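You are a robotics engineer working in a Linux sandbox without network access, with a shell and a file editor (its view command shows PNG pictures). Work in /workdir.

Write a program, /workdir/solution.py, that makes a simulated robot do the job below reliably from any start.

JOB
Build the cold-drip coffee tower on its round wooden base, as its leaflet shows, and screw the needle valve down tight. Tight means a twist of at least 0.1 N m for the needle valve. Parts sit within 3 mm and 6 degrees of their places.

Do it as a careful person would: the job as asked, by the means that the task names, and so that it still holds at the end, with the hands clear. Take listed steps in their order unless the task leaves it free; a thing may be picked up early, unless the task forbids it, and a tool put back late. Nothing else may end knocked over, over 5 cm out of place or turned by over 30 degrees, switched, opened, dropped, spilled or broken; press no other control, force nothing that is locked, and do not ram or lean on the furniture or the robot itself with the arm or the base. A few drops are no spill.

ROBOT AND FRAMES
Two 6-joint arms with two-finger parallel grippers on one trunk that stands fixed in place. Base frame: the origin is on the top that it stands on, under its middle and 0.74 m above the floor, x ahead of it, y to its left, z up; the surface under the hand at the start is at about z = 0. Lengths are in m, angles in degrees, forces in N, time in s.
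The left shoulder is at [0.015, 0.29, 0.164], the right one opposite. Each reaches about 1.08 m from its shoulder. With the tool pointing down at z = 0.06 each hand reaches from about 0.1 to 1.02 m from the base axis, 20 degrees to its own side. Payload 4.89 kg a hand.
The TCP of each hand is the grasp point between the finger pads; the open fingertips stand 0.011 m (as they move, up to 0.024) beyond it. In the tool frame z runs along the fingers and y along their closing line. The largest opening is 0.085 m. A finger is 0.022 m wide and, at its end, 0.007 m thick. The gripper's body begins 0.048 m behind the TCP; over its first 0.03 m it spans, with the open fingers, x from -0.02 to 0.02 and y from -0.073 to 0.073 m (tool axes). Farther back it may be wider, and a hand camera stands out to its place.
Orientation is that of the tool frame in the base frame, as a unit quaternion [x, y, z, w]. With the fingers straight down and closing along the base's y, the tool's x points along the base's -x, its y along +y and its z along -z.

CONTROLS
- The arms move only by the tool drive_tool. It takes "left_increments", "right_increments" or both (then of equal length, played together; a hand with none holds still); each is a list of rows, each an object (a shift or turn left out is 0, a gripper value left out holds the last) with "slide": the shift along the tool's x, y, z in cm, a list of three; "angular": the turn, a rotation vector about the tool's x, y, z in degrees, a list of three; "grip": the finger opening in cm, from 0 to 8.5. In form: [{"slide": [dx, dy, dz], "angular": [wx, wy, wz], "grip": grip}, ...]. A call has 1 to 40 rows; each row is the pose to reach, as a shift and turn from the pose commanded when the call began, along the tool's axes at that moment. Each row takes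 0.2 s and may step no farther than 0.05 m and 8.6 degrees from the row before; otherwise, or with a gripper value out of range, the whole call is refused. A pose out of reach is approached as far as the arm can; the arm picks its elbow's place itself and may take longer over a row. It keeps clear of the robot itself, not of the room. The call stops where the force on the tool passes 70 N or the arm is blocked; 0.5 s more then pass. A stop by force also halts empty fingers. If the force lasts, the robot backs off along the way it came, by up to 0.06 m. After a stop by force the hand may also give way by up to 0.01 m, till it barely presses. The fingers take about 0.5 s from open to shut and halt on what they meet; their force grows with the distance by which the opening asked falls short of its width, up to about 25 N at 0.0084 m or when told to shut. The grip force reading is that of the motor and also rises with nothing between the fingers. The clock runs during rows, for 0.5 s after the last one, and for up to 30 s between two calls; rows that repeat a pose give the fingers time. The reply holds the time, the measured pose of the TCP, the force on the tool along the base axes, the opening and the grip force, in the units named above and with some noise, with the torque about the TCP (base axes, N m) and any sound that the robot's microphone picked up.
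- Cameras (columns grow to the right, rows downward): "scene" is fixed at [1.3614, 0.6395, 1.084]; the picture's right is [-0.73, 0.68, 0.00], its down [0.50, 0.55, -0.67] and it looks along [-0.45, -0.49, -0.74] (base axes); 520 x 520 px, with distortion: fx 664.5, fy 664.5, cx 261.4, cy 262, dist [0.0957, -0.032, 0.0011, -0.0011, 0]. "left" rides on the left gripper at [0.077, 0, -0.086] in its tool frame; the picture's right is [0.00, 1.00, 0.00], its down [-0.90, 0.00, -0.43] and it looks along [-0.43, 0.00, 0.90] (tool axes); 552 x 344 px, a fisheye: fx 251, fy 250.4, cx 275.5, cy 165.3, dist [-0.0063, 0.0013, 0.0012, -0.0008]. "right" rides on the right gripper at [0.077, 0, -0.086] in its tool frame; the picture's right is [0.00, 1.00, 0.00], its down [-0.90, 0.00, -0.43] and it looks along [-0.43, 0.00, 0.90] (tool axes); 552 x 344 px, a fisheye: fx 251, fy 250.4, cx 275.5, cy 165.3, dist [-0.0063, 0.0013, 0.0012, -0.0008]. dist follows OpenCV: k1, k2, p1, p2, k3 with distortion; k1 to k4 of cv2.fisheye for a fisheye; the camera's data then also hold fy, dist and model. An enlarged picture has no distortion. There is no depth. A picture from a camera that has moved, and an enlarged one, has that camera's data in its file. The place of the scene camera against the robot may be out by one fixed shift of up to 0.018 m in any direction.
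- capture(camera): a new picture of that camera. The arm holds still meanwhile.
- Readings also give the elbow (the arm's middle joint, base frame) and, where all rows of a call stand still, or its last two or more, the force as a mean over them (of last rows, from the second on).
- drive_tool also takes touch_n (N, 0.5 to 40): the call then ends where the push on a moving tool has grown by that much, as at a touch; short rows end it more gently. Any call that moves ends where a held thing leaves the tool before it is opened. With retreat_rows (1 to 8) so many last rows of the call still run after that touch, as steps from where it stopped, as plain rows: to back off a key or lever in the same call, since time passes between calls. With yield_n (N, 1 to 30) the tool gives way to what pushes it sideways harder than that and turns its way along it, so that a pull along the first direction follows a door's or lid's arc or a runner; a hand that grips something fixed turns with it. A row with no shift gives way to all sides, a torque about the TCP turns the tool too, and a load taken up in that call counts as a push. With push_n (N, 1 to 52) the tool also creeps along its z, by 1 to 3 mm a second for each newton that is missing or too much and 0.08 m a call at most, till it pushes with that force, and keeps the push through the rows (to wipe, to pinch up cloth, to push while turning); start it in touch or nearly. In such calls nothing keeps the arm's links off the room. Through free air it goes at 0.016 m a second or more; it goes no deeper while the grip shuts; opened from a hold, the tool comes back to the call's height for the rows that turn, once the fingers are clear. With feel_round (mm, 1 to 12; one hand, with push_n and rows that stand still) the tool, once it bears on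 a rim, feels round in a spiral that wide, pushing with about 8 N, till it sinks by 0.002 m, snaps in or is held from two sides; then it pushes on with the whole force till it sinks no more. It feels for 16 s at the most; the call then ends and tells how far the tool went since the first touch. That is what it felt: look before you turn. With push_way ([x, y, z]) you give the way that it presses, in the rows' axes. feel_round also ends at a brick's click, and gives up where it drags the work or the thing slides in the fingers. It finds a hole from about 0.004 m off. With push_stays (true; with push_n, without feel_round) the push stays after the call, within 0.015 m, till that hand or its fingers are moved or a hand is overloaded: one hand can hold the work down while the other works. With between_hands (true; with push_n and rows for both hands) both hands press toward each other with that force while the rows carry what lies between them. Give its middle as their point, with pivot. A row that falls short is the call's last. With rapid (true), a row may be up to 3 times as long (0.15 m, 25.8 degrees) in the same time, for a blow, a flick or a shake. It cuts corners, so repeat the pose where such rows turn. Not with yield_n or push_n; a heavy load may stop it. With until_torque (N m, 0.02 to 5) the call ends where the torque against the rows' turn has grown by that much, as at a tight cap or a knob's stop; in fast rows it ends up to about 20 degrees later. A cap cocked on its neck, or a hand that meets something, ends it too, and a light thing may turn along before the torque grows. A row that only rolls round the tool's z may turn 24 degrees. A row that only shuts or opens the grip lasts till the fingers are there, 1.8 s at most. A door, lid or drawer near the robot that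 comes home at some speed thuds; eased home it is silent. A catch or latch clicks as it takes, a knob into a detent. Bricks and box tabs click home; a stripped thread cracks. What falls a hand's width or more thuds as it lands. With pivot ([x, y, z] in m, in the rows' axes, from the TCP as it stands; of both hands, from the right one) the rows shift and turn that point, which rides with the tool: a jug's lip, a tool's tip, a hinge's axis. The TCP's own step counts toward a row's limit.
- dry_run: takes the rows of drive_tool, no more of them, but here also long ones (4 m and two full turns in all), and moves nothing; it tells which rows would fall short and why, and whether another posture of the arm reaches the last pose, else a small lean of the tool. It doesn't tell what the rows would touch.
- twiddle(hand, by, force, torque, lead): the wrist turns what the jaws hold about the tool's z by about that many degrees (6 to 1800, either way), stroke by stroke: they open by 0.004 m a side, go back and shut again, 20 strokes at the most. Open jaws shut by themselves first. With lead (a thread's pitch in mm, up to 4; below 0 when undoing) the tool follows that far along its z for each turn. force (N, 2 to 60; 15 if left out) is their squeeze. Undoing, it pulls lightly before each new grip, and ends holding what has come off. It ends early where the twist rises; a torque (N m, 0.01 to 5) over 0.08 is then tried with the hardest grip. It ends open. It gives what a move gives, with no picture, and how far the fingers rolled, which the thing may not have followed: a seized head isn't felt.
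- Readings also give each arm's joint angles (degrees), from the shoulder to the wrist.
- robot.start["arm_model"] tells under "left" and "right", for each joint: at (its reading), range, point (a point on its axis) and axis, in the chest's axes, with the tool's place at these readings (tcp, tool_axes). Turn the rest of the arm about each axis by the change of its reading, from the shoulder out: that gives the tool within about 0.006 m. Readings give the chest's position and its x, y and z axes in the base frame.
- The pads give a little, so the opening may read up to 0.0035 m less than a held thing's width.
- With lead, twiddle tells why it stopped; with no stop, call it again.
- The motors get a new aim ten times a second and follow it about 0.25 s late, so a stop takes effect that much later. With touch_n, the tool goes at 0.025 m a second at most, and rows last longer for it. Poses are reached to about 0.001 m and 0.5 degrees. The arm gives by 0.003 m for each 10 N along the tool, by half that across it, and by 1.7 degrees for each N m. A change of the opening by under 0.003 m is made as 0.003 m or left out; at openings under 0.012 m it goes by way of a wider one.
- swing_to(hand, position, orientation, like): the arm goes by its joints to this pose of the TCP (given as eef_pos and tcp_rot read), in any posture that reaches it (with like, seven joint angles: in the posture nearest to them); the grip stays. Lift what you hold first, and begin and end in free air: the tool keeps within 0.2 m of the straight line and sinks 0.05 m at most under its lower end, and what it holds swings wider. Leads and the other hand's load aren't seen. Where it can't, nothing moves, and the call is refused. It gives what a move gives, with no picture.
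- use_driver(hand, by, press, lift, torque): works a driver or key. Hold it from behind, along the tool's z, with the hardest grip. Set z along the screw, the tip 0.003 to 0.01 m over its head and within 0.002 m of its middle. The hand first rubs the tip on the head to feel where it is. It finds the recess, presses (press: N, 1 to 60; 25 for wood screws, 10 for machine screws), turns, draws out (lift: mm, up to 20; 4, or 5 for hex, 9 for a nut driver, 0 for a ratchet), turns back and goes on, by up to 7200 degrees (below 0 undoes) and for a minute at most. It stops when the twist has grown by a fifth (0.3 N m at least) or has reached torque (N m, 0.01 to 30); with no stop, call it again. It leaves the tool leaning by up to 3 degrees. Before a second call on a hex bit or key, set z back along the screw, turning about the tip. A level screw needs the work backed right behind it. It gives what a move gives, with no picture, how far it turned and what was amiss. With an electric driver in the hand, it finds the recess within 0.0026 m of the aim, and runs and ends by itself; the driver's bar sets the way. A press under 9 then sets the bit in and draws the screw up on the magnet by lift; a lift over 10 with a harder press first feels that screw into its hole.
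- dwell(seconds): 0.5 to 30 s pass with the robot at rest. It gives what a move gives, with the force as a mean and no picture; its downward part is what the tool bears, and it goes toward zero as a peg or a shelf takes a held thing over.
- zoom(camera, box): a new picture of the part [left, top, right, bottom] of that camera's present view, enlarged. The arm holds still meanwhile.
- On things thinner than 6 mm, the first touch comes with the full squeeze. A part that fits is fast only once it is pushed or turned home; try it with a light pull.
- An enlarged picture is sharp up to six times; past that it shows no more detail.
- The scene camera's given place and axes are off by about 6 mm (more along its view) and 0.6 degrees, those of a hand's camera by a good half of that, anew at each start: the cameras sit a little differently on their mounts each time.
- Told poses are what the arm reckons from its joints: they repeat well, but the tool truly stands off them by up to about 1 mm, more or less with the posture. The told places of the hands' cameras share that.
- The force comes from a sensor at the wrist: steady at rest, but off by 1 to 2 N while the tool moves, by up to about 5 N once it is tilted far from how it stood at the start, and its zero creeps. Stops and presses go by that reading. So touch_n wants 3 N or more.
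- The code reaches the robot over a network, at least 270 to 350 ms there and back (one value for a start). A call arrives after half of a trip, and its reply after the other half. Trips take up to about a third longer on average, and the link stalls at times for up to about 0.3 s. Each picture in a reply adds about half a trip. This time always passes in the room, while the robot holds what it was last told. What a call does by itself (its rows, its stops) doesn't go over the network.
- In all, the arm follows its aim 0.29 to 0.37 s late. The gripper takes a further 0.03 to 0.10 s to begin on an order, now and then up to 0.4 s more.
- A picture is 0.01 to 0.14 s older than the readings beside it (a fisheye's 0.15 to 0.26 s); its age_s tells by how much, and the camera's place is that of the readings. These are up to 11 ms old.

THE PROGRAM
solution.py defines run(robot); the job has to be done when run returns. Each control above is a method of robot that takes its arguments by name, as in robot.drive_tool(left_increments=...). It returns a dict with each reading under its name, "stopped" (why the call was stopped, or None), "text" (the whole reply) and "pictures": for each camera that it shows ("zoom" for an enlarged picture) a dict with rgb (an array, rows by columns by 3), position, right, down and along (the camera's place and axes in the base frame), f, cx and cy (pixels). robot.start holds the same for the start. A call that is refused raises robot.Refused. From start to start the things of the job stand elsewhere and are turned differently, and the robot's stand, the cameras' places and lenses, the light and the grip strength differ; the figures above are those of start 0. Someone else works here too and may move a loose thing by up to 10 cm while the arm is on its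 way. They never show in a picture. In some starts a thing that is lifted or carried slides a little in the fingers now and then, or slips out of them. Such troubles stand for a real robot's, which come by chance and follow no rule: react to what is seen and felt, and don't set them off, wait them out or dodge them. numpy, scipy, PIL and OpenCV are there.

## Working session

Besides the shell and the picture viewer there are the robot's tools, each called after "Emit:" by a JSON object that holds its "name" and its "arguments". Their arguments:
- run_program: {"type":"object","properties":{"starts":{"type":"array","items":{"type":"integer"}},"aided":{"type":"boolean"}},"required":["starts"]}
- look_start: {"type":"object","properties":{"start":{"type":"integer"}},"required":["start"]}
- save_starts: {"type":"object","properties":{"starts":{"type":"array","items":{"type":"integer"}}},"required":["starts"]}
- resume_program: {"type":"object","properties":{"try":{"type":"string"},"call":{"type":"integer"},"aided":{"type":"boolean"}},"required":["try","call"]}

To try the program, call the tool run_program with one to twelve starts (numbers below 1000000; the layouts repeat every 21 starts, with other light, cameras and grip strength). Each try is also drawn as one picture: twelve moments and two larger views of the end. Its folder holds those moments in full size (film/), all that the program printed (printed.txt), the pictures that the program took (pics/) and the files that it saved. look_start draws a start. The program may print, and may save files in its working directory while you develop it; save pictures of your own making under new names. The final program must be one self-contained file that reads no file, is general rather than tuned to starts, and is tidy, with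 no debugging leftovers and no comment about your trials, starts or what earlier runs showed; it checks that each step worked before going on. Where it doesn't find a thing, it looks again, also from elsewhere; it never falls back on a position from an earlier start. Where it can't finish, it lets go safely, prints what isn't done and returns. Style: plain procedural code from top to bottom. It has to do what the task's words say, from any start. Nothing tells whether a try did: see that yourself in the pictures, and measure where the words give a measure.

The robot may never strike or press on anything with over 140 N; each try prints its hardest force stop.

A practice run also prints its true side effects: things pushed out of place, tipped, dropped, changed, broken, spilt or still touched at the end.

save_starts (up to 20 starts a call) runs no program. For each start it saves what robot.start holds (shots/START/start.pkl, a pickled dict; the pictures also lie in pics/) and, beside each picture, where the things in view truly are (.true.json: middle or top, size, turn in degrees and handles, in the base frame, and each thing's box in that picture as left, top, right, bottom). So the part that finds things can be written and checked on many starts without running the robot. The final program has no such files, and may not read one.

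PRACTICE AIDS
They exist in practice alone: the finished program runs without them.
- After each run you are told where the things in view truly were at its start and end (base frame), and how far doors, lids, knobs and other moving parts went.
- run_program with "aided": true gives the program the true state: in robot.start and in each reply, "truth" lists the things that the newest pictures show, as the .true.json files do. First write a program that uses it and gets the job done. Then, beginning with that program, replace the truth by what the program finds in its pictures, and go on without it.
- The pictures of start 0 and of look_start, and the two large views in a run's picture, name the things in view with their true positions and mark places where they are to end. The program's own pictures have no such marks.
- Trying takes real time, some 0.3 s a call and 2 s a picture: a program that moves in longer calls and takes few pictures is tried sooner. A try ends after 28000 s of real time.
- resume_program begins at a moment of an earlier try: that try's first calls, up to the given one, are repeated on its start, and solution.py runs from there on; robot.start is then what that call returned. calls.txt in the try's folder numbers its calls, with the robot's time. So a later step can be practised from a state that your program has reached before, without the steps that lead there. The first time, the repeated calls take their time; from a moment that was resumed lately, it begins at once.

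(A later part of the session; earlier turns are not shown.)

```bash
cd /workdir && cat src/i_plan.py src/k_act.py
```

```text
# ---------------------------------------------------------------- choosing grasps

# A grasp is a lean of the fingers from the part's axis and a style: deep, shallow, or fit for a part that lies.
DEEP, SHALLOW, FALLEN = range(3)
LEANS, STYLES = np.array([(lean, style) for style in range(3) for lean in range(-120, 121, 5)
                          if (abs(lean) >= 40 if style == FALLEN else abs(lean) <= 80)]).T
GAPS = (0.014, 0.007)


def grasps_for(kind):
    """For each grasp, the tool's pose in the frame of the part that it pinches."""
    width, covered, lowest, spare = np.array(GRIPS[kind]) * MM
    axes, slant = tool_axes(0.0, LEANS), np.radians(abs(LEANS))
    aside, beyond = np.clip(LEANS / 45, -1, 1) * 0.007, np.clip(abs(LEANS) / 30 - 1.5, 0, 1) * 0.005
    height = np.maximum(covered + beyond, lowest + (0.011 - abs(aside)) * np.sin(slant) + beyond * np.cos(slant)) + (STYLES == SHALLOW) * spare
    pinch = np.c_[0 * height, np.full(len(height), 0.0442 * (kind == "ring")), height]
    # On a part that lies, the pads' lowest corner dips past its axis, nearly to the table.
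    fallen, dip, rise = STYLES == FALLEN, min(0.4 * width, 0.009), np.tan(slant[STYLES == FALLEN])
    pinch[fallen, 0] = dip * np.sign(LEANS[fallen])
    pinch[fallen, 2] = covered + 0.004 + np.where(rise > 0, np.minimum(dip * rise, 0.022 * np.sin(slant[fallen])), -dip / rise)
    aside[fallen], beyond[fallen] = -0.011 * np.sign(LEANS[fallen] * rise), 0
    return pinch - np.einsum("nij,nj->ni", axes, np.c_[aside, 0 * aside, fingertip(width) - beyond]), axes


def lies(thing):
    return thing["axes"][2, 2] < 0.7


def spins(thing):
    """The turns about a part's axis from which it can be held."""
    if lies(thing):
        return np.degrees(np.arctan2(thing["axes"][2, 1], thing["axes"][2, 0])) + np.array([0, 180])
    return np.arange(0, 360, 10.0)


def poses_round(thing, grasps, turns):
    """The tool poses, by grasp and turn, of grasps that are turned about the part's axis."""
    axes = thing["axes"] @ Rotation.from_euler("z", np.reshape(turns, (-1, 1)), degrees=True).as_matrix()
    return thing["foot"] + np.einsum("tij,gj->gti", axes, np.reshape(grasps[0], (-1, 3))), axes @ np.reshape(grasps[1], (-1, 1, 3, 3))


def ease(job, hand, places, axes, opening, shifts, skip=(), watched=True):
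    """How comfortably a hand stands in these poses when shifted in these ways: 1 at best, and 0 or less where it cannot."""
    shape, places, axes = places.shape[:-1], places.reshape(-1, 3), axes.reshape(-1, 3, 3)
    merit, balls = np.where(axes[:, 2, 2] < -0.15, 1.0, -1.0), gripper_balls(opening)
    for shift in shifts:
        merit[np.isnan(joints_for(hand, places + shift, axes)).any(1)] = -1
    for shift in shifts:
        alive = np.flatnonzero(merit > 0)
        if len(alive):
            q = joints_for(hand, places[alive] + shift, axes[alive])
            arm, near, table = clearances(job, hand, q, balls, skip)
            joints = np.min([q[:, 2] - 12, (q[:, 4] - 13) / 2, (167 - q[:, 4]) / 2, (174 - abs(q[:, 5])) / 0.8], 0)
            merit[alive] = np.min([merit[alive], (arm - 0.004) / 0.02, (near - 0.0007) / 0.005, (table - 0.0007) / 0.001, joints / 16], 0)
    for failed_hand, p, failed_axes in job["shunned"]:
        merit[(failed_hand == hand) & (np.linalg.norm((places - p)[:, :2], axis=1) < 0.04) & (angle_between(axes, failed_axes) < 20)] *= 0.6
    steep = np.degrees(np.arccos(axes[:, 2] @ CAMERA_IN_TOOL / np.linalg.norm(CAMERA_IN_TOOL)))
    return (merit * np.interp(steep * watched, [45, 80, 130], [1, 0.55, 0.1])).reshape(shape)


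def lift_for(thing):
    """How far to lift a part straight up before it may go anywhere."""
    return 0.035 + 0.02 * (thing["foot"][2] > 0.003 and not lies(thing))


def taking_merits(job, hand, thing, pose, gap, wanted=slice(None)):
    """By grasp and turn: how well a hand can take a part that rests in this pose, or put it down so."""
    places, axes = poses_round(pose, [g[wanted] for g in grasps_for(thing["kind"])], spins(pose))
    merits = np.full((len(LEANS), places.shape[1]), -1.0)
    merits[wanted] = ease(job, hand, places, axes, GRIPS[thing["kind"]][0] * MM + gap, np.outer([0, 1, 0.5], lift_for(pose) * UP), [thing])
    return merits * (1 - 0.15 * (gap < max(GAPS)))


def setting_merits(job, hand, thing, seat, grasps, turns):
    """By grasp and turn: how well a hand can bring a part to its seat, and from how far above to let it slide home."""
    places, axes = poses_round(seat, grasps, turns)
    shorts = np.array(seat.get("shorts", [0])) * MM
    merits = np.array([(1 - 15 * short) * ease(job, hand, places, axes, GRIPS[seat["kind"]][0] * MM + 0.006,
                                              np.outer([short, seat["depth"] + 0.014, (short + seat["depth"]) / 2 + 0.007], UP), [thing])
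                       for short in shorts])
    return merits.max(0), shorts[merits.argmax(0)]


def seat_merits(job, thing, seat):
    """For each hand, by grasp and by the turn at which it takes the part: how well it can then set it in its seat."""
    merits = {}
    for hand in SIDE:
        table = setting_merits(job, hand, thing, seat, grasps_for(seat["kind"]), spins(seat))[0]
        merits[hand] = np.tile(table.reshape(len(LEANS), 3, -1).max(1), 3) if "holes" in seat else table.max(1, keepdims=True)
    return merits


def plan_grasp(job, thing, after=None, pose=None):
    """The best way to take a part, given how well each grasp serves afterwards; its merit is 0 if there is none."""
    pose, best = pose or thing, {"merit": 0.0}
    tip_hidden = (thing["kind"] == "needle") & (abs(LEANS + 35) < 12)
    style = np.array([0, 0, 1] if lies(pose) else [1, 0.7, 0])[STYLES]
    worth = (style * (1 - 0.5 * tip_hidden) * np.interp(abs(LEANS + 4), [0, 60, 125], [1, 0.75, 0.6]))[:, None]
    for hand in SIDE:
        later = np.ones_like(worth) if after is None else after[hand]
        for gap in GAPS:
            wanted = (later * worth).max(1) * (1 - 0.15 * (gap < max(GAPS))) > best["merit"]
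            if wanted.any():
                merits = np.minimum(taking_merits(job, hand, thing, pose, gap, wanted), later) * worth
                grasp, turn = np.unravel_index(merits.argmax(), merits.shape)
                if merits.max() > best["merit"]:
                    best = {"merit": merits.max(), "hand": hand, "number": grasp, "grasp": [g[grasp] for g in grasps_for(thing["kind"])],
                            "turn": spins(pose)[turn], "opening": GRIPS[thing["kind"]][0] * MM + gap}
    return best


def seats_of(base):
    """Where each part of the tower belongs, in the order of the leaflet."""
    seats = []
    holes = HOLES @ base["axes"].T
    holes = holes[base.setdefault("order", np.argsort(-holes[:, 0]))]
    for number, (kind, height, depth) in enumerate(STEPS):
        nth = STEPS[:number].count((kind, height, depth))
        seat = {"kind": kind, "foot": base["foot"] + [0, 0, height * MM], "axes": base["axes"], "depth": depth * MM,
                "shorts": SHORTS.get(kind, [0])}
        if kind in ("post", "finial"):
            seat["foot"] = seat["foot"] + holes[nth]
        if kind == "ring":
            seat["holes"] = True
        seats.append(seat)
    return seats

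# ---------------------------------------------------------------- watching the parts

def note(*words):
    pass


def others_than(job, thing):
    return [t for t in job["things"] + job["blocks"] if t is not thing and not t.get("lost")]


def move_to(thing, pose):
    thing["foot"], thing["axes"] = pose["foot"].copy(), pose["axes"]


def inspect(job, hand, thing, freedom, target=None, wider=()):
    """A close look at a thing, and its fit; wider searches are taken only where they agree clearly better."""
    kind, others = thing["kind"], others_than(job, thing)
    picture = look(job, hand, middle_of(thing) if target is None else target, max(RADIUS[kind], 0.4 * HEIGHT[kind]) + 0.022)
    starts = [shifted(thing, np.radians([0, 0, 0, 0, 0, spin])) for spin in (range(-8, 9, 2) if "holes" in thing else [0])]
    seen = max((fit(picture, start, freedom, others) for start in starts), key=lambda f: f["agree"])
    for factor in wider:
        rough = fit(picture, thing, freedom * factor, others)
        if rough["agree"] > seen["agree"] + 0.03:
            seen = max(seen, fit(picture, rough, freedom, others), key=lambda f: f["agree"])
    return {**seen, "there": seen["agree"] > LEAST[kind] * (1.15 if kind == "finial" else 0.9) and seen["in_view"] > 0.2, "picture": picture}


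def view_from_above(job, target, taken):
    """A wide picture round a point of the table, from another side than those already taken; None if there is no way."""
    headings, leans, aways = (a.ravel() for a in np.meshgrid(np.arange(0, 360, 15.0), np.arange(-50, 31, 10.0), [0.27, 0.35, 0.45]))
    axes = tool_axes(headings, leans)
    sights = axes @ [-0.2, 0, 0.98]
    places = target - aways[:, None] * sights - axes @ CAMERA_IN_TOOL
    worth = -sights[:, 2] - aways
    for picture in taken:
        worth = worth * np.minimum(np.linalg.norm(target - aways[:, None] * sights - picture["eye"], axis=1) / 0.2, 1)
    merits = np.array([ease(job, hand, places, axes, 0.085, [0 * UP, -0.04 * UP]) * worth.clip(0) for hand in SIDE])
    side, best = np.unravel_index(merits.argmax(), merits.shape)
    hand = list(SIDE)[side]
    try:
        park(job, OTHER[hand])
        travel(job, hand, places[best], axes[best], grip=0.085 if job["held"][hand] is None else None)
    except Trouble:
        return None
    return look(job, hand, target, 0.15)


def find_again(job, thing):
    """Look for a part that is not where it was: first close by, then all over the table."""
    thing["lost"] = True
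    kind, last, known = thing["kind"], middle_of(thing) * [1, 1, 0], [t for t in others_than(job, thing) if "kind" in t and not is_held(job, t)]
    low, high = sorted(fence["foot"][1] - np.sign(fence["foot"][1]) * fence["block"][1] / 2 for fence in job["fences"])
    all_over = [np.array([x, y, 0]) for y in np.arange(low + 0.1, high, 0.19) for x in (0.74, 0.94)]
    pictures = []
    for targets, area in (([last] * 2, last[:2] + [[-0.13], [0.13]]), ([last] * 2, last[:2] + [[-0.16], [0.16]]), (all_over, WORK_AREA), (all_over, WORK_AREA)):
        for target in targets:
            picture = view_from_above(job, target, [p for p in pictures if p["target"] is target])
            pictures += [{**picture, "target": target}] if picture else []
        poses = [thing, thing.get("home"), thing.get("seat"), *find_parts(pictures, {kind: 1}, area, known, fallen=True)]
        likely = [{**thing, "foot": pose["foot"], "axes": pose["axes"]} for pose in poses if pose]
        fits = [f for pose in likely for f in fit_all(pictures, pose, loose(2, 0, 0, 2 * ("holes" in thing) + 3 * lies(pose)), known, 0.25)[:1]]
        found = sorted((f for f in fits if f["agree"] > 1.05 * LEAST[kind]), key=lambda f: -f["agree"])
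        note("search", kind, len(pictures), found[0]["foot"] * 1000 if found else None, found[0]["axes"][:, 2] if found else None)
        if found:
            move_to(thing, found[0])
            thing["lost"] = False
            return
    raise Trouble(f"the {kind} cannot be found")


def sight(job, hand, thing):
    """Take a close look at a resting part and correct its place; tells whether it was about there, or had to be looked for."""
    freedom = loose(2, 1, 0, 3 * lies(thing) + 1.5 * ("holes" in thing))
    if thing["kind"] == "needle" and not lies(thing):
        freedom = np.vstack([loose(0.7, 0.5), np.radians(1.5) * np.array([[0, -0.037, 0, 1, 0, 0], [0.037, 0, 0, 0, 1, 0]])])
    seen = inspect(job, hand, thing, freedom, wider=[2.5])
    note("look", thing, seen)
    if not seen["there"]:
        find_again(job, thing)
        return False
    seen["foot"][2] = thing["foot"][2]
    moved = np.linalg.norm(seen["foot"] - thing["foot"])
    move_to(thing, seen)
    return moved < 0.006


def check_hold(job, hand):
    """See how the part sits in the fingers; tells whether it sits about as it did."""
    thing, (p, axes) = job["held"][hand], tcp(job, hand)
    freedom = np.zeros((5, 6))
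    freedom[:3, :3], freedom[3:, 3:] = axes.T * np.array([[1.5], [1.0], [1.5]]) * MM, axes.T[:2] * np.radians([[0.5], [2]])
    if "holes" in thing:
        freedom = np.vstack([freedom, loose(spin=1.5)])
    seen = inspect(job, hand, thing, freedom, wider=[2.5, 5])
    note("hold", thing, seen)
    if not seen["there"]:
        return True
    slid = np.linalg.norm(seen["foot"] - thing["foot"]) > 0.005 or angle_between(seen["axes"], thing["axes"]) > 6
    move_to(thing, seen)
    thing["in_hand"] = axes.T @ (seen["foot"] - p), axes.T @ seen["axes"]
    return not slid


def measure_seat(job, hand, seat):
    """Look at what a part is to stand on, and correct its seat by that."""
    for support in seat["on"]:
        target = support["foot"] + HEIGHT[support["kind"]] * UP * (0.9 if support["kind"] == "post" else 0.7)
        seen = inspect(job, hand, support, loose(2, 1, 0, 1.5 * ("holes" in support)), target)
        note("seat", support, seen)
        if seen["there"]:
            off = (seen["foot"] - support["foot"]) * [1, 1, 0]
            move_to(support, {**seen, "foot": support["foot"] + off * np.clip(np.linalg.norm(off) / 0.002, 0.7, 1)})
        elif support is job["built"][-1] is job["built"][0] and seen["in_view"] > 0.2:
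            support["lost"] = True
            raise Trouble("the base is not where it was")
    if len(seat["on"]) == 3:
        feet = np.array([post["foot"] for post in seat["on"]])
        spokes = (feet - feet.mean(0)) @ [1, 1j, 0]
        seat["foot"][:2], seat["axes"] = feet.mean(0)[:2], turned(np.angle((spokes**3).sum(), deg=True) / 3)
    elif seat["on"]:
        support = seat["on"][0]
        holes = support["foot"] + (HOLES if seat["kind"] in ("post", "finial") else np.zeros((1, 3))) @ support["axes"].T
        seat["foot"][:2] = holes[np.linalg.norm((holes - seat["foot"])[:, :2], axis=1).argmin(), :2]


# ---------------------------------------------------------------- taking and setting down

NUDGES = [0 * UP] * 2 + [far * turned(angle)[:, 0] for far, step in ((0.0015, 90), (0.003, 60)) for angle in range(0, 360, step)]


def grasp_of(thing):
    """The tool's pose in the frame of the part that it holds."""
    place, axes = thing["in_hand"]
    return -axes.T @ place, axes.T


def pose_on(thing, grasp, turn):
    places, axes = poses_round(thing, grasp, turn)
    return places[0, 0], axes[0, 0]


def as_seat(kind, pose):
    """A resting pose as a seat to set a part down in."""
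    return {"kind": kind, "foot": pose["foot"].copy(), "axes": pose["axes"], "depth": 0.02, "on": []}


def take(job, thing, plan):
    """Pinch a part as planned and lift it."""
    hand, kind, lift = plan["hand"], thing["kind"], lift_for(thing) * UP
    note("plan", "take", kind, {**plan, "lean": LEANS[plan["number"]], "style": STYLES[plan["number"]]})
    park(job, OTHER[hand])
    p, axes = pose_on(thing, plan["grasp"], plan["turn"])
    travel(job, hand, p + lift, axes, grip=plan["opening"])
    if not sight(job, hand, thing):
        raise Trouble(f"the {kind} has moved")
    p, axes = pose_on(thing, plan["grasp"], plan["turn"])
    slide(job, hand, p + 0.85 * lift, axes)
    if slide(job, hand, p, step=0.005, touch_n=5)["stopped"] and tcp(job, hand)[0][2] > p[2] + 0.002:
        slide(job, hand, p + lift)
        raise Trouble(f"the fingers met something over the {kind}")
    set_grip(job, hand, 0)
    if abs(job["now"][hand + "_grip_width"] - GRIPS[kind][0] * MM) > 0.004:
        set_grip(job, hand, plan["opening"])
        slide(job, hand, p + lift, step=0.012)
        raise Trouble(f"the fingers have missed the {kind}")
    p, axes = tcp(job, hand)
    own_axes = thing["axes"] if "holes" in thing else thing["axes"] @ turned(plan["turn"])
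    thing["in_hand"] = axes.T @ (thing["foot"] - p) * [1, kind == "ring", 1], axes.T @ own_axes
    if kind != "needle":
        thing["home"] = as_seat(kind, thing)
    job["held"][hand] = thing
    slide(job, hand, job["aim"][hand][0] + lift, step=0.012)


def over_seat(job, hand, seat):
    """The tool pose, nearest in turn to the present one, that has the held part in its seat."""
    (places,), (axes,) = poses_round(seat, grasp_of(job["held"][hand]), np.arange(0, 360, 120 if "holes" in seat else 0.25))
    nearest = angle_between(axes, job["aim"][hand][1]).argmin()
    return places[nearest], axes[nearest]


def hover(job, hand, thing, grasp, seat, rise=0.0, grip=None):
    """Take a hand over a seat in the best turn for its grasp; tells how far over the seat it is to let go."""
    turns = np.arange(0, 360, 120) if "holes" in seat else spins(seat)
    (merits,), (shorts,) = setting_merits(job, hand, thing, seat, grasp, turns)
    (places,), (axes,) = poses_round(seat, grasp, turns)
    best = (merits * (1 - 0.0003 * angle_between(axes, job["aim"][hand][1]))).argmax()
    if merits[best] <= 0:
        raise Trouble(f"the {hand} hand cannot bring the {seat['kind']} to its place")
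    park(job, OTHER[hand])
    travel(job, hand, places[best] + (seat["depth"] + 0.014 + rise) * UP, axes[best], grip)
    return shorts[best]


def bring_home(job, hand, seat):
    """Lower a held part into its seat till it is home."""
    thing, depth = job["held"][hand], seat["depth"]
    thing["seat"] = seat
    for nudge in NUDGES:
        short = hover(job, hand, thing, grasp_of(thing), seat)
        if not check_hold(job, hand):
            continue
        measure_seat(job, hand, seat)
        p, axes = over_seat(job, hand, seat)
        slide(job, hand, p + nudge + (depth + 0.008) * UP, axes)
        slide(job, hand, p + nudge + (depth + 0.003) * UP, rest=1)
        for _ in range(3):
            slide(job, hand, p + nudge + (short or -0.003) * UP, step=0.0015, touch_n=4)
            left = tcp(job, hand)[0][2] - p[2] - short
            if left < 0.002:
                break
        note("short", (tcp(job, hand)[0] - p) * 1000, short)
        if left < 0.003:
            return
        slide(job, hand, p + nudge + (depth + 0.014) * UP, step=0.008)
    raise Trouble(f"the {seat['kind']} does not go home")


def let_go(job, hand, seat):
    """Open the fingers, draw the hand off, and see that the part stays in its seat."""
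    thing, job["held"][hand] = job["held"][hand], None
    top = job["aim"][hand][0] + (seat["foot"][2] - thing["foot"][2] + max(seat["depth"] + 0.014, 0.03)) * UP
    set_grip(job, hand, job["now"][hand + "_grip_width"] + 0.007)
    move_to(thing, {**seat, "axes": thing["axes"] if lies(seat) else turned(np.degrees(np.arctan2(*thing["axes"][1::-1, 0])))})
    slide(job, hand, top, step=0.012)
    seen = inspect(job, hand, thing, loose(1.5, 1.5, 2, 1.5 * ("holes" in thing) + 3 * lies(thing)), wider=[3])
    note("done", thing, seen)
    off = (seen["foot"] - seat["foot"]) @ seen["picture"]["axes"] * [1, 1, 0.45]
    if not seen["there"]:
        thing["lost"] = True
    elif np.linalg.norm(off) > 0.005 or seen["axes"][:, 2] @ seat["axes"][:, 2] < np.cos(np.radians(6)):
        move_to(thing, seen)
    else:
        return
    raise Trouble(f"the {seat['kind']} has not stayed in its place")


def set_down(job, hand, seat):
    bring_home(job, hand, seat)
    let_go(job, hand, seat)
```

```bash
cd /workdir && cat src/l_stage.py
```

```text
# ---------------------------------------------------------------- bringing parts within reach

GOOD = 0.3
WAYS = np.array([turned(angle)[:, 0] for angle in range(0, 360, 15)])
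# How the needle's tip pulls a part: the tip's height, the height at which it touches, how far behind the part's axis
# it stands there, and the longest pull (mm); then how far it may slant (degrees).
HOOKS = {"lid": (8, 15, 0, 80, 24), "funnel": (2.5, 5.5, 0, 80, 24), "vessel": (19, 19, -10, 80, 12), "chamber": (6, 6, -7, 80, 12),
         "ring": (6, 19, -15, 80, 36), "sieve": (11.5, 21, 13, 30, 36), "filter": (1.5, 4, 25, 30, 36), "finial": (6, 14, 17, 20, 36),
         "carafe": (3, 10, 43, 40, 12), "base": (13, 19, 0, 40, 12)}


def loose_parts(job, kind=None):
    return [t for t in job["things"] if kind in (None, t["kind"]) and not any(t is b for b in job["built"])]


def imagine(job, number):
    """The room as it will be when a step's turn has come, and that step's seat."""
    seats, done = seats_of(job["built"][0]), len(job["built"]) - 1
    left = loose_parts(job)
    for seat in seats[done:number]:
        if seat["kind"] != seats[number]["kind"]:
            del left[[t["kind"] for t in left].index(seat["kind"])]
    return {**job, "things": job["built"] + seats[done:number] + left}, seats[number]


def step_of(job, thing):
    """The step that a loose part is likely to serve."""
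    steps = [number for number, step in enumerate(STEPS) if step[0] == thing["kind"] and number >= len(job["built"]) - 1]
    return steps[[t is thing for t in loose_parts(job, thing["kind"])].index(True)]


def spread(thing):
    """The radius that a resting part takes up on the table."""
    return max(RADIUS[thing["kind"]], lies(thing) * HEIGHT[thing["kind"]] / 2)


def on_table(thing):
    return thing["foot"][2] < 0.002 + (LYING[thing["kind"]][0] if lies(thing) else 0)


def room_at(job, thing, places):
    """The gap that a part would have to all else with its middle over these places of the table."""
    gaps = [leaflet_gap(leaflet, places + 0.01 * UP) for leaflet in job["leaflets"]]
    for other in others_than(job, thing) + job["fences"]:
        if not is_held(job, other):
            gaps.append(thing_gap(other, places + 0.01 * UP) if "block" in other else
                        np.linalg.norm((places - middle_of(other))[..., :2], axis=-1) - spread(other))
    return np.min(gaps, 0) - spread(thing)


def resting_seats(job, thing, away_from=None):
    """Free poses for a part on the table or on the rack, which both hands reach; those that are near and roomy first."""
    kind, places = thing["kind"], grid_over([[0.66, -0.6], [0.93, 0.76]], 0.01).reshape(-1, 3)
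    room = room_at(job, thing, places)
    if away_from is not None:
        room = np.minimum(room, np.linalg.norm((places - away_from["foot"])[:, :2], axis=1) - 0.13)
    roomy = peaks(places, np.where(room > 0.015, 0.3 + 6 * np.minimum(room, 0.06) - abs(places[:, 0] - 0.77), 0), 0.05, 24)
    others = peaks(places, np.where(room > 0.01, 2 - places[:, 0] - abs(places[:, 1] - thing["foot"][1]), 0), 0.035, 70)
    spots = list(places[roomy + others])
    if kind != "ring" and HEIGHT[kind] < 0.08 and away_from is None:
        rack = job["blocks"][0]
        on_rack = rack["foot"] + np.outer([0, -0.035, 0.035, -0.07, 0.07], rack["axes"][:, 1]) + RACK[2] * UP
        spots[8:8] = on_rack[room_at({**job, "blocks": []}, thing, on_rack) > 0.008]
    ways = [(0.0, np.eye(3))] * (HEIGHT[kind] < 0.08)
    if lies(thing):
        ways += [(LYING[kind][0], lying_axes(kind, heading)) for heading in range(0, 360, 30)]
    return [as_seat(kind, {"foot": spot + [0, 0, height] - axes[:, 2] * [1, 1, 0] * HEIGHT[kind] / 2, "axes": axes})
            for spot in spots for height, axes in ways]


def promise(job, thing, after, pose):
    """How well a part serves its step from a pose. It counts a little that it can be carried on from there, or at least stood up."""
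    onward = np.where(abs(LEANS) <= 50, 0.12, 0.05)[:, None] if lies(pose) else 0.2
    return plan_grasp(job, thing, {hand: np.maximum(after[hand], onward) for hand in SIDE}, pose)["merit"]


def relocate(job, thing, number, least, away_from=None):
    """Put a part down where it serves its step better than at present, if it can be carried there with the least merit given."""
    if plan_grasp(job, thing)["merit"] <= least:
        return False
    world, seat = imagine(job, number)
    after, rests = seat_merits(world, thing, seat), resting_seats(job, thing, away_from)
    best = {"merit": 0.02 + (away_from is None) * promise(world, thing, after, thing)}
    for enough, rest in zip(np.linspace(0.6, -0.3, len(rests)).clip(GOOD - 0.02), rests):
        later = promise(world, thing, after, rest)
        plan = plan_grasp(job, thing, seat_merits(job, thing, rest)) if later > best["merit"] + 0.002 else {"merit": 0.0}
        if plan["merit"] > least and min(later, 3 * plan["merit"]) > best["merit"]:
            best = {"merit": min(later, 3 * plan["merit"]), "plan": plan, "rest": rest}
        if "plan" in best and best["merit"] > enough:
            break
    if "plan" not in best:
        return False
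    note("plan", "relocate", thing["kind"], best["merit"], best["rest"]["foot"] * 1000, best["rest"]["axes"][:, 2])
    take(job, thing, best["plan"])
    set_down(job, best["plan"]["hand"], best["rest"])
    return True


def slide_field(job, thing):
    """Places round a part, and how far it would have to slide from each to where it can be taken with ease."""
    grid = middle_of(thing) * [1, 1, 0] + grid_over([[-0.2, -0.2], [0.105, 0.205]], 0.01)
    free = (room_at(job, thing, grid) > min(0.004, room_at(job, thing, grid[20, 20]) - 0.001)) & (grid[..., 0] < grid[20, 20, 0] + 0.015)
    few = np.flatnonzero((LEANS % 15 == 0) & ((STYLES == FALLEN) if lies(thing) else (STYLES == DEEP) & (LEANS >= -45) & (LEANS <= 0)))
    places, axes = poses_round(thing, [g[few] for g in grasps_for(thing["kind"])], spins(thing)[::1 if lies(thing) else 2])
    places = places + (grid[free] - grid[20, 20])[:, None, None]
    axes, good = np.broadcast_to(axes, places.shape + (3,)), np.zeros(free.shape, bool)
    for hand in SIDE:
        good[free] |= ease(job, hand, places, axes, GRIPS[thing["kind"]][0] * MM + max(GAPS), [0 * UP], [thing]).max((1, 2)) > 0.5
    field = np.where(ndimage.binary_erosion(good), 0.0, 9.0)
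    for _ in range(30):
        field = np.where(free, ndimage.grey_erosion(field, structure=-0.01 * np.hypot(*np.mgrid[-2:3, -2:3]), mode="constant", cval=9), 9)
    return grid, field


def useful_pulls(job, thing, grid, field):
    """The straight pulls (way, length, worth) that bring a part nearer to where it can be taken, best first."""
    start, pulls = middle_of(thing) * [1, 1, 0], []
    lengths = np.arange(0, 0.0201 if lies(thing) else HOOKS[thing["kind"]][3] * MM + 1e-4, 0.005)
    for way in WAYS:
        path = start + lengths[:, None] * way
        cells = ((path - grid[0, 0])[:, :2] / 0.01).T
        known = ndimage.map_coordinates(np.float64(field < 1), cells, order=1)
        left = ndimage.map_coordinates(field * (field < 1), cells, order=1) / np.maximum(known, 1e-9) + 9 * (known < 0.01)
        room = room_at(job, thing, path)
        gain = np.where(np.minimum.accumulate(room) > min(0.003, room[0] - 0.0005), left[0] - left, 0)
        best = (gain - 0.3 * lengths).argmax()
        if left[0] < 1 and best > 0:
            pulls.append((way, lengths[best], gain[best] - 0.3 * lengths[best]))
    return sorted(pulls, key=lambda pull: -pull[2])[:8]


def hook_poses(thing, way, headings, slants):
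    """Poses of the needle that hook a part to pull it this way, and how far over them it is clear of the part."""
    kind, point = thing["kind"], middle_of(thing) * [1, 1, 0]
    if lies(thing):
        along = abs(way @ thing["axes"][:, 2])
        tip, touch, behind = 0.002, 0.009, along * HEIGHT[kind] / 2 + np.sqrt(1 - along**2) * RADIUS[kind] + 0.007
    else:
        tip, touch, behind = np.array(HOOKS[kind][:3]) * MM
    if kind == "base":
        point = point + max(HOLES @ thing["axes"].T, key=lambda hole: hole @ way)
    axes = Rotation.from_euler("ZY", np.c_[headings, -slants], degrees=True).as_matrix()
    depths = (touch - tip) * (1 - (behind == 0) * abs(slants) / 40)
    feet = point - behind * way + touch * UP - axes[:, :, 2] * (depths / axes[:, 2, 2])[:, None]
    return feet, axes, (2 * RADIUS[kind] if lies(thing) else HEIGHT[kind]) + 0.012 - tip


def shaft_of(foot, axes):
    """Points along the needle's axis."""
    return foot[..., None, :] + axes[..., None, :, 2] * np.linspace(0.003, 0.08, 30)[:, None]


def hook_merits(job, hand, thing, way, length, grasps):
    """By grasp of the needle: how well a hand can pull a part so, and the needle's best heading and slant for it."""
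    most, needle = 12 if lies(thing) else HOOKS[thing["kind"]][4], loose_parts(job, "needle")[0]
    headings, slants = (a.ravel() for a in np.meshgrid(np.arange(0, 360, 10.0), np.arange(-most, most + 1, 12.0)))
    feet, axes, rise = hook_poses(thing, way, headings, slants)
    shaft = shaft_of(feet, axes)
    others = [t for t in others_than(job, thing) if t is not needle]
    clear = np.min([balls_gap(others, shaft + share * length * way, 0.005) for share in (0, 0.5, 1)], 0) > 0
    if lies(thing) or HOOKS[thing["kind"]][2]:
        clear &= np.min([thing_gap(thing, shaft + share * rise * UP).min(1) for share in np.linspace(0, 1, 9)], 0) > 0.004
    if thing["kind"] == "finial" and not lies(thing):
        clear &= abs(axes[:, :, 2] @ way) < 0.07
    places = feet + np.einsum("nij,gj->gni", axes, np.reshape(grasps[0], (-1, 3)))
    shifts = [0 * UP, length * way, rise * UP, max(length, 0.03) * way + rise * UP]
    merits = ease(job, hand, places, axes @ np.reshape(grasps[1], (-1, 1, 3, 3)), 0.022, shifts, [needle]) * clear * (1 - 0.005 * abs(slants))
    return merits.max(1), headings[merits.argmax(1)], slants[merits.argmax(1)]


def take_needle(job, thing, pulls):
    """Take the needle in the grasp that serves these pulls best; gives the hand, or None if none serves."""
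    needle, grasps = loose_parts(job, "needle")[0], grasps_for("needle")
    useful = np.flatnonzero((abs(LEANS) <= 50) & (STYLES != SHALLOW))
    after = {hand: np.zeros((len(LEANS), 1)) for hand in SIDE}
    for hand in SIDE:
        for way, length, worth in pulls:
            merits = hook_merits(job, hand, thing, way, length, [g[useful] for g in grasps])[0]
            after[hand][useful, 0] = np.maximum(after[hand][useful, 0], merits * worth / pulls[0][2])
    plan = plan_grasp(job, needle, after)
    if plan["merit"] <= 0:
        return None
    take(job, needle, plan)
    return plan["hand"]


def pull(job, hand, thing, pulls):
    """Make the best of these pulls with the held needle; tells whether any was within reach."""
    needle = job["held"][hand]
    options = [(hook_merits(job, hand, thing, way, length, grasp_of(needle)), way, length, worth) for way, length, worth in pulls]
    (merit, heading, slant), way, length, _ = max(options, key=lambda o: min(o[0][0][0], 0.6) * o[3])
    note("plan", "pull", thing["kind"], hand, merit, heading, slant, way[:2] * length * 1000)
    if merit[0] <= 0:
        return False

    def tool_pose():
        (foot,), (axes,), rise = hook_poses(thing, way, heading, slant)
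        return foot + axes @ grasp_of(needle)[0], axes @ grasp_of(needle)[1], rise * UP

    p, axes, rise = tool_pose()
    park(job, OTHER[hand])
    travel(job, hand, p + rise + 0.03 * way, axes)
    if not (check_hold(job, hand) and sight(job, hand, thing)):
        return True
    p, axes, rise = tool_pose()
    slide(job, hand, p + rise, axes, rest=1)
    if not slide(job, hand, p, step=0.004, touch_n=4)["stopped"] or tcp(job, hand)[0][2] < p[2] + 0.002:
        gaps = [thing_gap(thing, shaft_of(needle["foot"], needle["axes"]) + k * MM * way).min() for k in range(12)]
        slack = max(np.argmax(np.array(gaps) < 0.003), 1) * MM
        slide(job, hand, job["aim"][hand][0] + (length + slack) * way, step=0.003, touch_n=6)
        thing["foot"] = thing["foot"] + max((tcp(job, hand)[0] - p) @ way - slack, 0) * way
        slide(job, hand, job["aim"][hand][0] - 0.5 * slack * way)
    slide(job, hand, job["aim"][hand][0] + rise, step=0.006)
    sight(job, hand, thing)
    return True


def drag(job, thing, next_pulls):
    """Slide a part over the table with the needle's tip for as long as there are pulls to make; tells whether it has moved."""
    track, pulls = [thing["foot"].copy()], next_pulls()
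    hand = take_needle(job, thing, pulls) if pulls else None
    if hand is None:
        return False
    while pulls and len(track) < 16 and pull(job, hand, thing, pulls):
        track.append(thing["foot"].copy())
        pulls = next_pulls() if len(track) < 4 or np.linalg.norm(track[-1] - track[-4]) > 0.004 else []
    set_down(job, hand, job["held"][hand]["home"])
    return np.linalg.norm(track[-1] - track[0]) > 0.004


def clear_round(job, thing, wanted):
    """Move a neighbour away from a part, if without its neighbours it could be taken with the merit wanted; tells whether one was moved."""
    def distance(other):
        return np.linalg.norm(other["foot"] - thing["foot"]) - spread(other)

    def merit_without(parts):
        return plan_grasp({**job, "things": [t for t in job["things"] if not any(t is part for part in parts)]}, thing)["merit"]

    near = [t for t in loose_parts(job) if t is not thing and on_table(t) and distance(t) < 0.11]
    return merit_without(near) >= wanted and any(relocate(job, t, step_of(job, t), 0.1, away_from=thing)
                                                 for t in sorted(near, key=lambda t: distance(t) - merit_without([t])))


def slide_near(job, thing):
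    """Slide a part toward a place where it can be taken with ease; tells whether it has moved."""
    if thing["kind"] == "needle" or not on_table(thing):
        return False
    grid, field = slide_field(job, thing)
    return drag(job, thing, lambda: useful_pulls(job, thing, grid, field))


def bring_near(job, thing, number, with_seat):
    """Carry or slide a part till it can be taken when its step has come (and, if asked, be set in its seat)."""
    for _ in range(10):
        world, seat = imagine(job, number)
        after = seat_merits(world, thing, seat) if with_seat else None
        present = plan_grasp(world, thing, after)["merit"]
        if present >= min(GOOD - 0.05, 0.6 * max(m.max() for m in after.values()) if after else 1):
            return
        if not (relocate(job, thing, number, 0.15) or clear_round(job, thing, max(GOOD, plan_grasp(job, thing)["merit"] + 0.15))
                or slide_near(job, thing) or relocate(job, thing, number, 0.0) or present < 0.1 and clear_round(job, thing, 0.0)):
            return


def bring_base_near(job):
    """Where a seat is out of reach, slide the base a little way toward the arms."""
    base, start = job["built"][0], job.setdefault("base was", job["built"][0]["foot"].copy())

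    def next_pulls():
        left = 0.044 - np.linalg.norm(base["foot"] - start)
        worlds = [imagine(job, number) for number in (2, 13, 17)]
        if left < 0.006 or all(max(m.max() for m in seat_merits(world, None, seat).values()) > GOOD for world, seat in worlds):
            return []
        pulls = [(way, min(left, 0.02), -way[0]) for way in WAYS if way[0] < -0.7]
        return sorted((p for p in pulls if room_at(job, base, base["foot"] + p[0] * p[1]) > 0.002), key=lambda p: -p[2])

    drag(job, base, next_pulls)
```

```bash
cd /workdir && cat src/m_screw.py src/n_build.py src/o_run.py; cat stub.py mk.py devjob.py lg.sh lp.sh
```

```text
# ---------------------------------------------------------------- the needle valve

HOLD_OPENING, HEAD_OPENING = 0.073, 0.031
TWIST, PITCH, THREAD = 0.15, 0.0008, 3


def plan_screwing(job, vessel, needle):
    """How one hand can hold the vessel while the other makes the longest clockwise stroke on the needle's head."""
    turns, best = np.arange(360, 0, -5.0), {"worth": 0.0}
    sideways, upright = (abs(LEANS) >= 60) & (STYLES != FALLEN), (abs(LEANS) <= 50) & (STYLES == SHALLOW)
    holds = [a.reshape(-1, *a.shape[2:]) for a in poses_round(vessel, [g[sideways] for g in grasps_for("vessel")], turns[::2])]
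    grasps = [g[upright] for g in grasps_for("needle")]
    places, axes = poses_round(needle, grasps, turns)
    for holder, turner in OTHER.items():
        firm = ease(job, holder, *holds, HOLD_OPENING, [0 * UP, 0.025 * UP, 0.05 * UP], [vessel], watched=False)
        easy = ease(job, turner, places, axes, HEAD_OPENING, [0 * UP, 0.02 * UP], [needle], watched=False) > 0.25
        if not easy.any():
            continue
        turning = [body_of(turner, joints_for(turner, places[easy] + rise * UP, axes[easy]), gripper_balls(HEAD_OPENING)) for rise in (0, 0.02)]
        for k in np.flatnonzero(firm > 0.15):
            free, holding = easy.copy(), body_of(holder, joints_for(holder, holds[0][k], holds[1][k]), gripper_balls(0.059))
            free[easy] = np.minimum(*(gap_between(body, holding) for body in turning)) > 2 * ARMS_APART
            lengths = np.cumprod([np.roll(free, -step, 1) for step in range(25)], 0).sum(0)
            worth = (lengths - 3) * (1 - abs(LEANS[upright, None]) / 120) * min(firm[k], 0.7)
            grasp, first = np.unravel_index(worth.argmax(), worth.shape)
            if worth.max() > best["worth"]:
                best = {"worth": worth.max(), "holder": holder, "hold": (holds[0][k], holds[1][k]), "hand": turner,
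                        "grasp": [g[grasp] for g in grasps], "turns": turns[first] - 5 * np.arange(lengths[grasp, first])}
    return best


def close_on(job, hand, thing, pose, rise, opening):
    """Come down from above on a part of the tower, with the fingers open round it."""
    before = thing["foot"].copy()
    travel(job, hand, pose[0] + rise * UP, pose[1], grip=opening)
    seen = inspect(job, hand, thing, loose(1.5, 1), thing["foot"] + 0.8 * HEIGHT[thing["kind"]] * UP)
    note("top", thing, seen)
    if seen["there"]:
        thing["foot"][:2] += 0.7 * (seen["foot"] - before)[:2]
    p = pose[0] + thing["foot"] - before
    if slide(job, hand, p, pose[1], step=0.005, touch_n=5)["stopped"] and tcp(job, hand)[0][2] > p[2] + 0.002:
        raise Trouble(f"the fingers met something over the {thing['kind']}")


def stroke(job, hand, poses, **options):
    """Pinch the needle's head, turn it through these poses with a light push, open and turn back.
    Tells how far it turned (degrees) and whether the twist stopped it."""
    play(job, hand, poses[:1], grip=0)
    if abs(job["now"][hand + "_grip_width"] - GRIPS["needle"][0] * MM) > 0.004:
        raise Trouble("the fingers have missed the needle's head")
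    stopped = play(job, hand, [(p - 0.001 * UP, axes) for p, axes in poses], **options)["stopped"] or ""
    offs = angle_between(np.array([axes for _, axes in poses]), tcp(job, hand)[1])
    set_grip(job, hand, HEAD_OPENING)
    play(job, hand, poses[offs.argmin()::-1])
    note("stroke", offs[0], stopped)
    return offs[0], "torque" in stopped


def turn_till_tight(job, hand, needle, grasp, turns):
    """Make strokes, shorter and slower ones near the thread's end, till the twist stops a fresh one at once."""
    turned_by = 0.0
    while turned_by < 6 * 360:
        sunk = {**needle, "foot": needle["foot"] - PITCH * min(turned_by / 360, THREAD) * UP}
        these = turns if turned_by + turns[0] - turns[-1] < 330 * THREAD else np.arange(turns[0], max(turns[-1], turns[0] - 30) - 1, -2.5)
        angle, stalled = stroke(job, hand, [pose_on(sunk, grasp, turn) for turn in these], until_torque=TWIST)
        turned_by += angle
        if stalled and angle < 12:
            # A stop swings the hand back a little, so the last stroke runs on till the pads slip.
            stroke(job, hand, [pose_on(sunk, grasp, turn) for turn in turns[0] - np.arange(0, 9.1, 1.5)])
            return
    raise Trouble("the needle valve does not get tight")


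def screw_down(job):
    """Screw the needle valve tight while the other hand keeps the tower from turning along."""
    vessel, needle = job["built"][-3], job["built"][-1]
    plan = plan_screwing(job, vessel, needle)
    note("plan", "screw", plan, plan.get("turns"))
    if not plan["worth"]:
        raise Trouble("the hands cannot get at the needle valve together")
    holder, hand = plan["holder"], plan["hand"]
    park(job, hand)
    try:
        close_on(job, holder, vessel, plan["hold"], 0.05, HOLD_OPENING)
        set_grip(job, holder, 0)
        close_on(job, hand, needle, pose_on(needle, plan["grasp"], plan["turns"][0]), 0.02, HEAD_OPENING)
        turn_till_tight(job, hand, needle, plan["grasp"], plan["turns"])
    finally:
        for side, opening, rise in ((hand, HEAD_OPENING, 0.02), (holder, HOLD_OPENING, 0.05)):
            if np.linalg.norm(tcp(job, side)[0] - needle["foot"] - 0.08 * UP) < 0.06:
                set_grip(job, side, opening)
                slide(job, side, job["aim"][side][0] + rise * UP, step=0.008)
            park(job, side)

# ---------------------------------------------------------------- the job

# What each kind of part stands on, unless that is the base, and on how many of them.
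SUPPORTS = {"funnel": ("carafe", 1), "post": ("ring", 1), "ring": ("post", 3), "chamber": ("ring", 1), "filter": ("chamber", 1),
            "sieve": ("chamber", 1), "finial": ("ring", 1), "vessel": ("ring", 1), "lid": ("vessel", 1), "needle": ("lid", 1)}


def put_back(job, hand):
    """Set what a hand holds down where it came from, or else on a free spot."""
    thing = job["held"][hand]
    check_hold(job, hand)
    for seat in [thing["home"]] + resting_seats(job, thing):
        if setting_merits(job, hand, thing, seat, grasp_of(thing), spins(seat))[0].max() > 0.02:
            return set_down(job, hand, seat)
    raise Trouble(f"there is no place to put the {thing['kind']} down")


def persist(job, action, *arguments):
    """Do something; after trouble, empty the hands, find what is lost, and try again in another way."""
    for tries_left in range(7, -1, -1):
        try:
            for hand in SIDE:
                if job["held"][hand] is not None:
                    put_back(job, hand)
            for thing in job["things"]:
                if thing.get("lost"):
                    find_again(job, thing)
            return action(job, *arguments)
        except Trouble as trouble:
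            note("TROUBLE", trouble)
            job["shunned"].append(job["goal"])
            if not tries_left:
                raise


def build_step(job, number):
    """Set the part of one step of the leaflet in its seat."""
    seat = seats_of(job["built"][0])[number]
    kind, count = SUPPORTS.get(seat["kind"], ("base", 1))
    seat["on"] = [t for t in job["built"] if t["kind"] == kind][-count:] or job["built"][:1]
    parts = loose_parts(job, seat["kind"])
    for thing in parts:
        if np.linalg.norm(thing["foot"] - seat["foot"]) < 0.004 and thing["axes"][2, 2] > 0.997:
            job["built"].append(thing)
            return
    after = seat_merits(job, None, seat)
    plan, thing = max(((plan_grasp(job, t, after), t) for t in parts), key=lambda option: option[0]["merit"])
    if plan["merit"] < GOOD:
        thing = thing if plan["merit"] > 0 else max(parts, key=lambda t: plan_grasp(job, t)["merit"])
        bring_near(job, thing, number, True)
        plan = plan_grasp(job, thing, seat_merits(job, thing, seat))
    if plan["merit"] <= 0:
        raise Trouble(f"the {seat['kind']} is out of reach")
    hand = plan["hand"]
    if seat["kind"] == "ring":
        hover(job, hand, thing, pose_on({"foot": np.zeros(3), "axes": np.eye(3)}, plan["grasp"], plan["turn"]), seat, 0.01, 0.085)
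        measure_seat(job, hand, seat)
    take(job, thing, plan)
    set_down(job, hand, seat)
    job["built"].append(thing)


def stage(job):
    """Before the tower stands in the way, bring near what could not be taken later."""
    for thing in sorted(loose_parts(job), key=lambda t: t["foot"][0]):
        if thing["kind"] not in ("post", "needle"):
            with contextlib.suppress(Trouble):
                persist(job, bring_near, thing, step_of(job, thing), False)
    with contextlib.suppress(Trouble):
        persist(job, bring_base_near)


def build(job):
    for number in range(len(job["built"]) - 1, len(STEPS)):
        persist(job, build_step, number)
    persist(job, screw_down)


def new_job(robot):
    job = {"robot": robot, "now": dict(robot.start), "held": {hand: None for hand in SIDE}, "mount": {hand: np.zeros(6) for hand in SIDE},
           "things": [], "blocks": [], "fences": [], "leaflets": [], "built": [], "shunned": [], "goal": None}
    job["aim"] = {hand: tcp(job, hand) for hand in SIDE}
    return job


def leave(job, hand):
    """Set down what a hand still holds, at worst by lowering it till it touches, and take the hand away."""
    try:
        if job["held"][hand] is not None:
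            put_back(job, hand)
    except Trouble:
        if job["held"][hand] is not None:
            top, job["held"][hand] = job["aim"][hand][0], None
            slide(job, hand, top * [1, 1, 0], step=0.004, touch_n=4)
            set_grip(job, hand, job["now"][hand + "_grip_width"] + 0.007)
            slide(job, hand, top, step=0.012)
    park(job, hand)


def run(robot):
    job = new_job(robot)
    try:
        learn_mounts(job, survey(job))
        stage(job)
        build(job)
        print("The tower is built and the needle valve is tight.")
    except Trouble as trouble:
        undone = [f"setting the {kind}" for kind, _, _ in STEPS[max(len(job["built"]) - 1, 0):]] + ["tightening the needle valve"]
        print(f"Stopped because {trouble}. Not done: {', '.join(undone)}.")
    for hand in SIDE:
        try:
            leave(job, hand)
        except Trouble as trouble:
            print(f"The {hand} hand is not parked: {trouble}.")
import sys; sys.path.insert(0,'/workdir')
from devrun import *
def go(robot):
    job=begin(robot); low=survey(job); keep(low,'low.pkl'); note('plan','surveyed')
    learn_mounts(job,low); del low; note('plan','learnt'); stage(job); note('plan','staged'); build(job); print('DONE',LOG['calls'],job['now']['time'],time.process_time())
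def run(robot):
    quiet(); guarded(go,robot); tail(1)
"""concatenate src into solution.py (dev hooks stripped)"""
import glob,re,sys
s=''.join(open(f).read() for f in sorted(glob.glob('/workdir/src/[a-y]_*.py')))
s=s.replace('def note(*words):\n    pass\n\n\n','')
s=re.sub(r'(?m)^ +note\(.*\n','',s)
s=re.sub(r'\n{4,}','\n\n\n',s)
s=re.sub(r'(?<!\n)\n\n(# -{20})',r'\n\n\n\1',s)
open(sys.argv[1] if len(sys.argv)>1 else '/workdir/solution.py','w').write(s)
compile(s,'s','exec'); print(s.count('\n'),'lines')
import sys; sys.path.insert(0,'/workdir')
from dev import np,cv2,json,pickle,time,project,ray,onz,tri,load
import glob
for _f in sorted(glob.glob('/workdir/src/[a-y]_*.py')): exec(compile(open(_f).read(),_f,'exec'))
NAMES={'tower base':'base','tower post':'post','brass finial':'finial','tower ring':'ring','small carafe':'carafe','drip funnel':'funnel','amber coffee chamber':'chamber','stemmed filter':'filter'}
def leaflets(dx,dy,cold=(0.477,0.15,0)):
    return [dict(ridge=(0.597+dx,-0.31+dy),facing=180,width=0.42),dict(ridge=(0.597+dx,0.635+dy),facing=180,width=0.42),dict(ridge=(cold[0]+dx,cold[1]+dy),facing=cold[2],width=0.42),dict(ridge=(0.49+dx,-0.75+dy),facing=0,width=0.36)]
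def truth_things(truth):
    return [dict(kind=NAMES[t['name']],foot=np.array([*t['centre'][:2],t['foot_top_z'][0]]),axes=turned(t['yaw']+90),yaw=t['yaw']) for t in truth]
def add(job,kind,x,y,z=0):
    job['things'].append(dict(kind=kind,foot=np.array([x,y,z]),axes=np.eye(3))); return job['things'][-1]
def of(job,kind): return [t for t in job['things'] if t['kind']==kind]
def rep(job,h,r,tag=''):
    p,R=tcp(job,h); a=job['aim'][h]
    ex=[l for l in r['text'].split('\n') if not l.startswith(('left_','right_','chest','time','left joints','right joints'))]
    print(f"{tag} t={r.get('time')} {h[0]} p={p} e={((p-a[0])*1000).round(1)} {Rotation.from_matrix(R@a[1].T).as_rotvec(degrees=True).round(1)} F={r.get(h+'_contact_force')} M={r.get(h+'_moment')} w={r.get(h+'_grip_width')} gf={r.get(h+'_gripper_force')} {ex}")
def zoom_at(job,name,P,rad):
    if name=='scene': c=job['robot'].start['pictures']['scene'] if 'sc' not in job else job['sc']; W=H=520
    else:
        p,R=tcp(job,name); W,H=552,344
        c=dict(position=p+R@CAMERA_IN_TOOL,right=R@[0,1,0],down=R@[-0.902,0,-0.4317],along=R@[-0.4317,0,0.902],f=251.,cx=275.5,cy=165.3,model='fisheye',dist=[0,0,0,0])
    uv=project(c,P)[0]; h=c['f']*rad/np.linalg.norm(np.array(P)-c['position'])
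    r=ask(job,'zoom',camera=name,box=[float(max(0,uv[0]-h)),float(max(0,uv[1]-h)),float(min(W,uv[0]+h)),float(min(H,uv[1]+h))])
    job['truth']=r.get('truth'); return r['pictures']['zoom']
def best_pose(job,hands,P,opening,skip,leans=np.arange(-50,51,5),heads=np.arange(0,360,10),extra=None,back=0.0,prefer=0.0003):
    best=(-9,)
    H,L=[a.ravel() for a in np.meshgrid(heads,leans)]; R=tool_axes(H,L)
    for h in hands:
        q=joints_for(h,P-back*R[:,:,2],R); ok=~np.isnan(q).any(1)
        if not ok.any(): continue
        a,n,t=clearances(job,h,q[ok],gripper_balls(opening),skip)
        sc=np.minimum(np.minimum(a,0.02),np.minimum(n*2,0.02))-prefer*abs(L[ok])/10-(t<0.001)
        i=sc.argmax()
        if sc[i]>best[0]: best=(sc[i],h,H[ok][i],L[ok][i],a[i],n[i],t[i],q[ok][i].round())
    return best
def start0(robot):
    job=new_job(robot); job['things']=truth_things(robot.start['truth']); job['leaflets']=leaflets(0,0,(0.47,0.15,0))
    add(job,'lid',0.8164,-0.337); add(job,'needle',0.730,-0.151,0.005); add(job,'sieve',0.9345,-0.214); add(job,'vessel',0.733,-0.441)
    job['blocks']=[dict(foot=np.array([0.71,-0.235,0]),axes=np.eye(3),block=(0.095,0.215,0.025))]
    return job
def park0(job,h): return travel(job,h,np.array([0.45,0.62*SIDE[h],0.42]),tool_axes(0,0))
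def grab(job,t,z,opening,hands=SIDE,close=0.0,P=None,up=0.06,**kw):
    P=t['foot']+[0,0,z] if P is None else P
    b=best_pose(job,hands,P,opening,[t],**kw); print(t['kind'],b); h=b[1]; R=tool_axes(b[2],b[3])
    P=P-kw.get('back',0)*R[:,2]
    if np.linalg.norm(tcp(job,OTHER[h])[0]-[0.45,-0.62*SIDE[h],0.42])>0.01: park(job,OTHER[h])
    rep(job,h,travel(job,h,P+[0,0,up],R,grip=opening),'above')
    zoom_at(job,h,t['foot']+[0,0,z],0.05)
    rep(job,h,slide(job,h,P,step=0.015),'down'); rep(job,h,set_grip(job,h,close),'shut')
    p,R=tcp(job,h); t['in_hand']=(R.T@(t['foot']-p),R.T@t['axes']); job['held'][h]=t
    rep(job,h,slide(job,h,P+[0,0,up],step=0.015),'lift')
    return h,P,R
#!/bin/bash
# lg.sh run from to : compact log
grep -v '@call' runs/$1/log.txt | grep -v 'drive . touch_n\|^      [0-9]* drive .  z' | sed 's/ rot=\[-\?0.0 -\?0.0 -\?0.0\]//; s/agree //; s/view //' | cut -c1-170 | sed -n "$2,$3p"
#!/bin/bash
# events only
grep -v '@call' runs/$1/log.txt | grep -v '  short \[.* -\?[012]\.[0-9]\] 0$\|  short \[.* [34]\.[0-9]\] 0.004$\|drive . touch_n\|^      [0-9]* drive .  z\|^  [0-9][0-9][0-9] ' | grep -v 'plan take .* merit=0.[3-9].*style=[01]' | sed 's/ number=[0-9]*//; s/ opening=[0-9.]*//; s/^plan //; s/\.0\b//g; s/^ *//' | cut -c1-${2:-100} | tr '\n' ';' | fold -w 2000
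```

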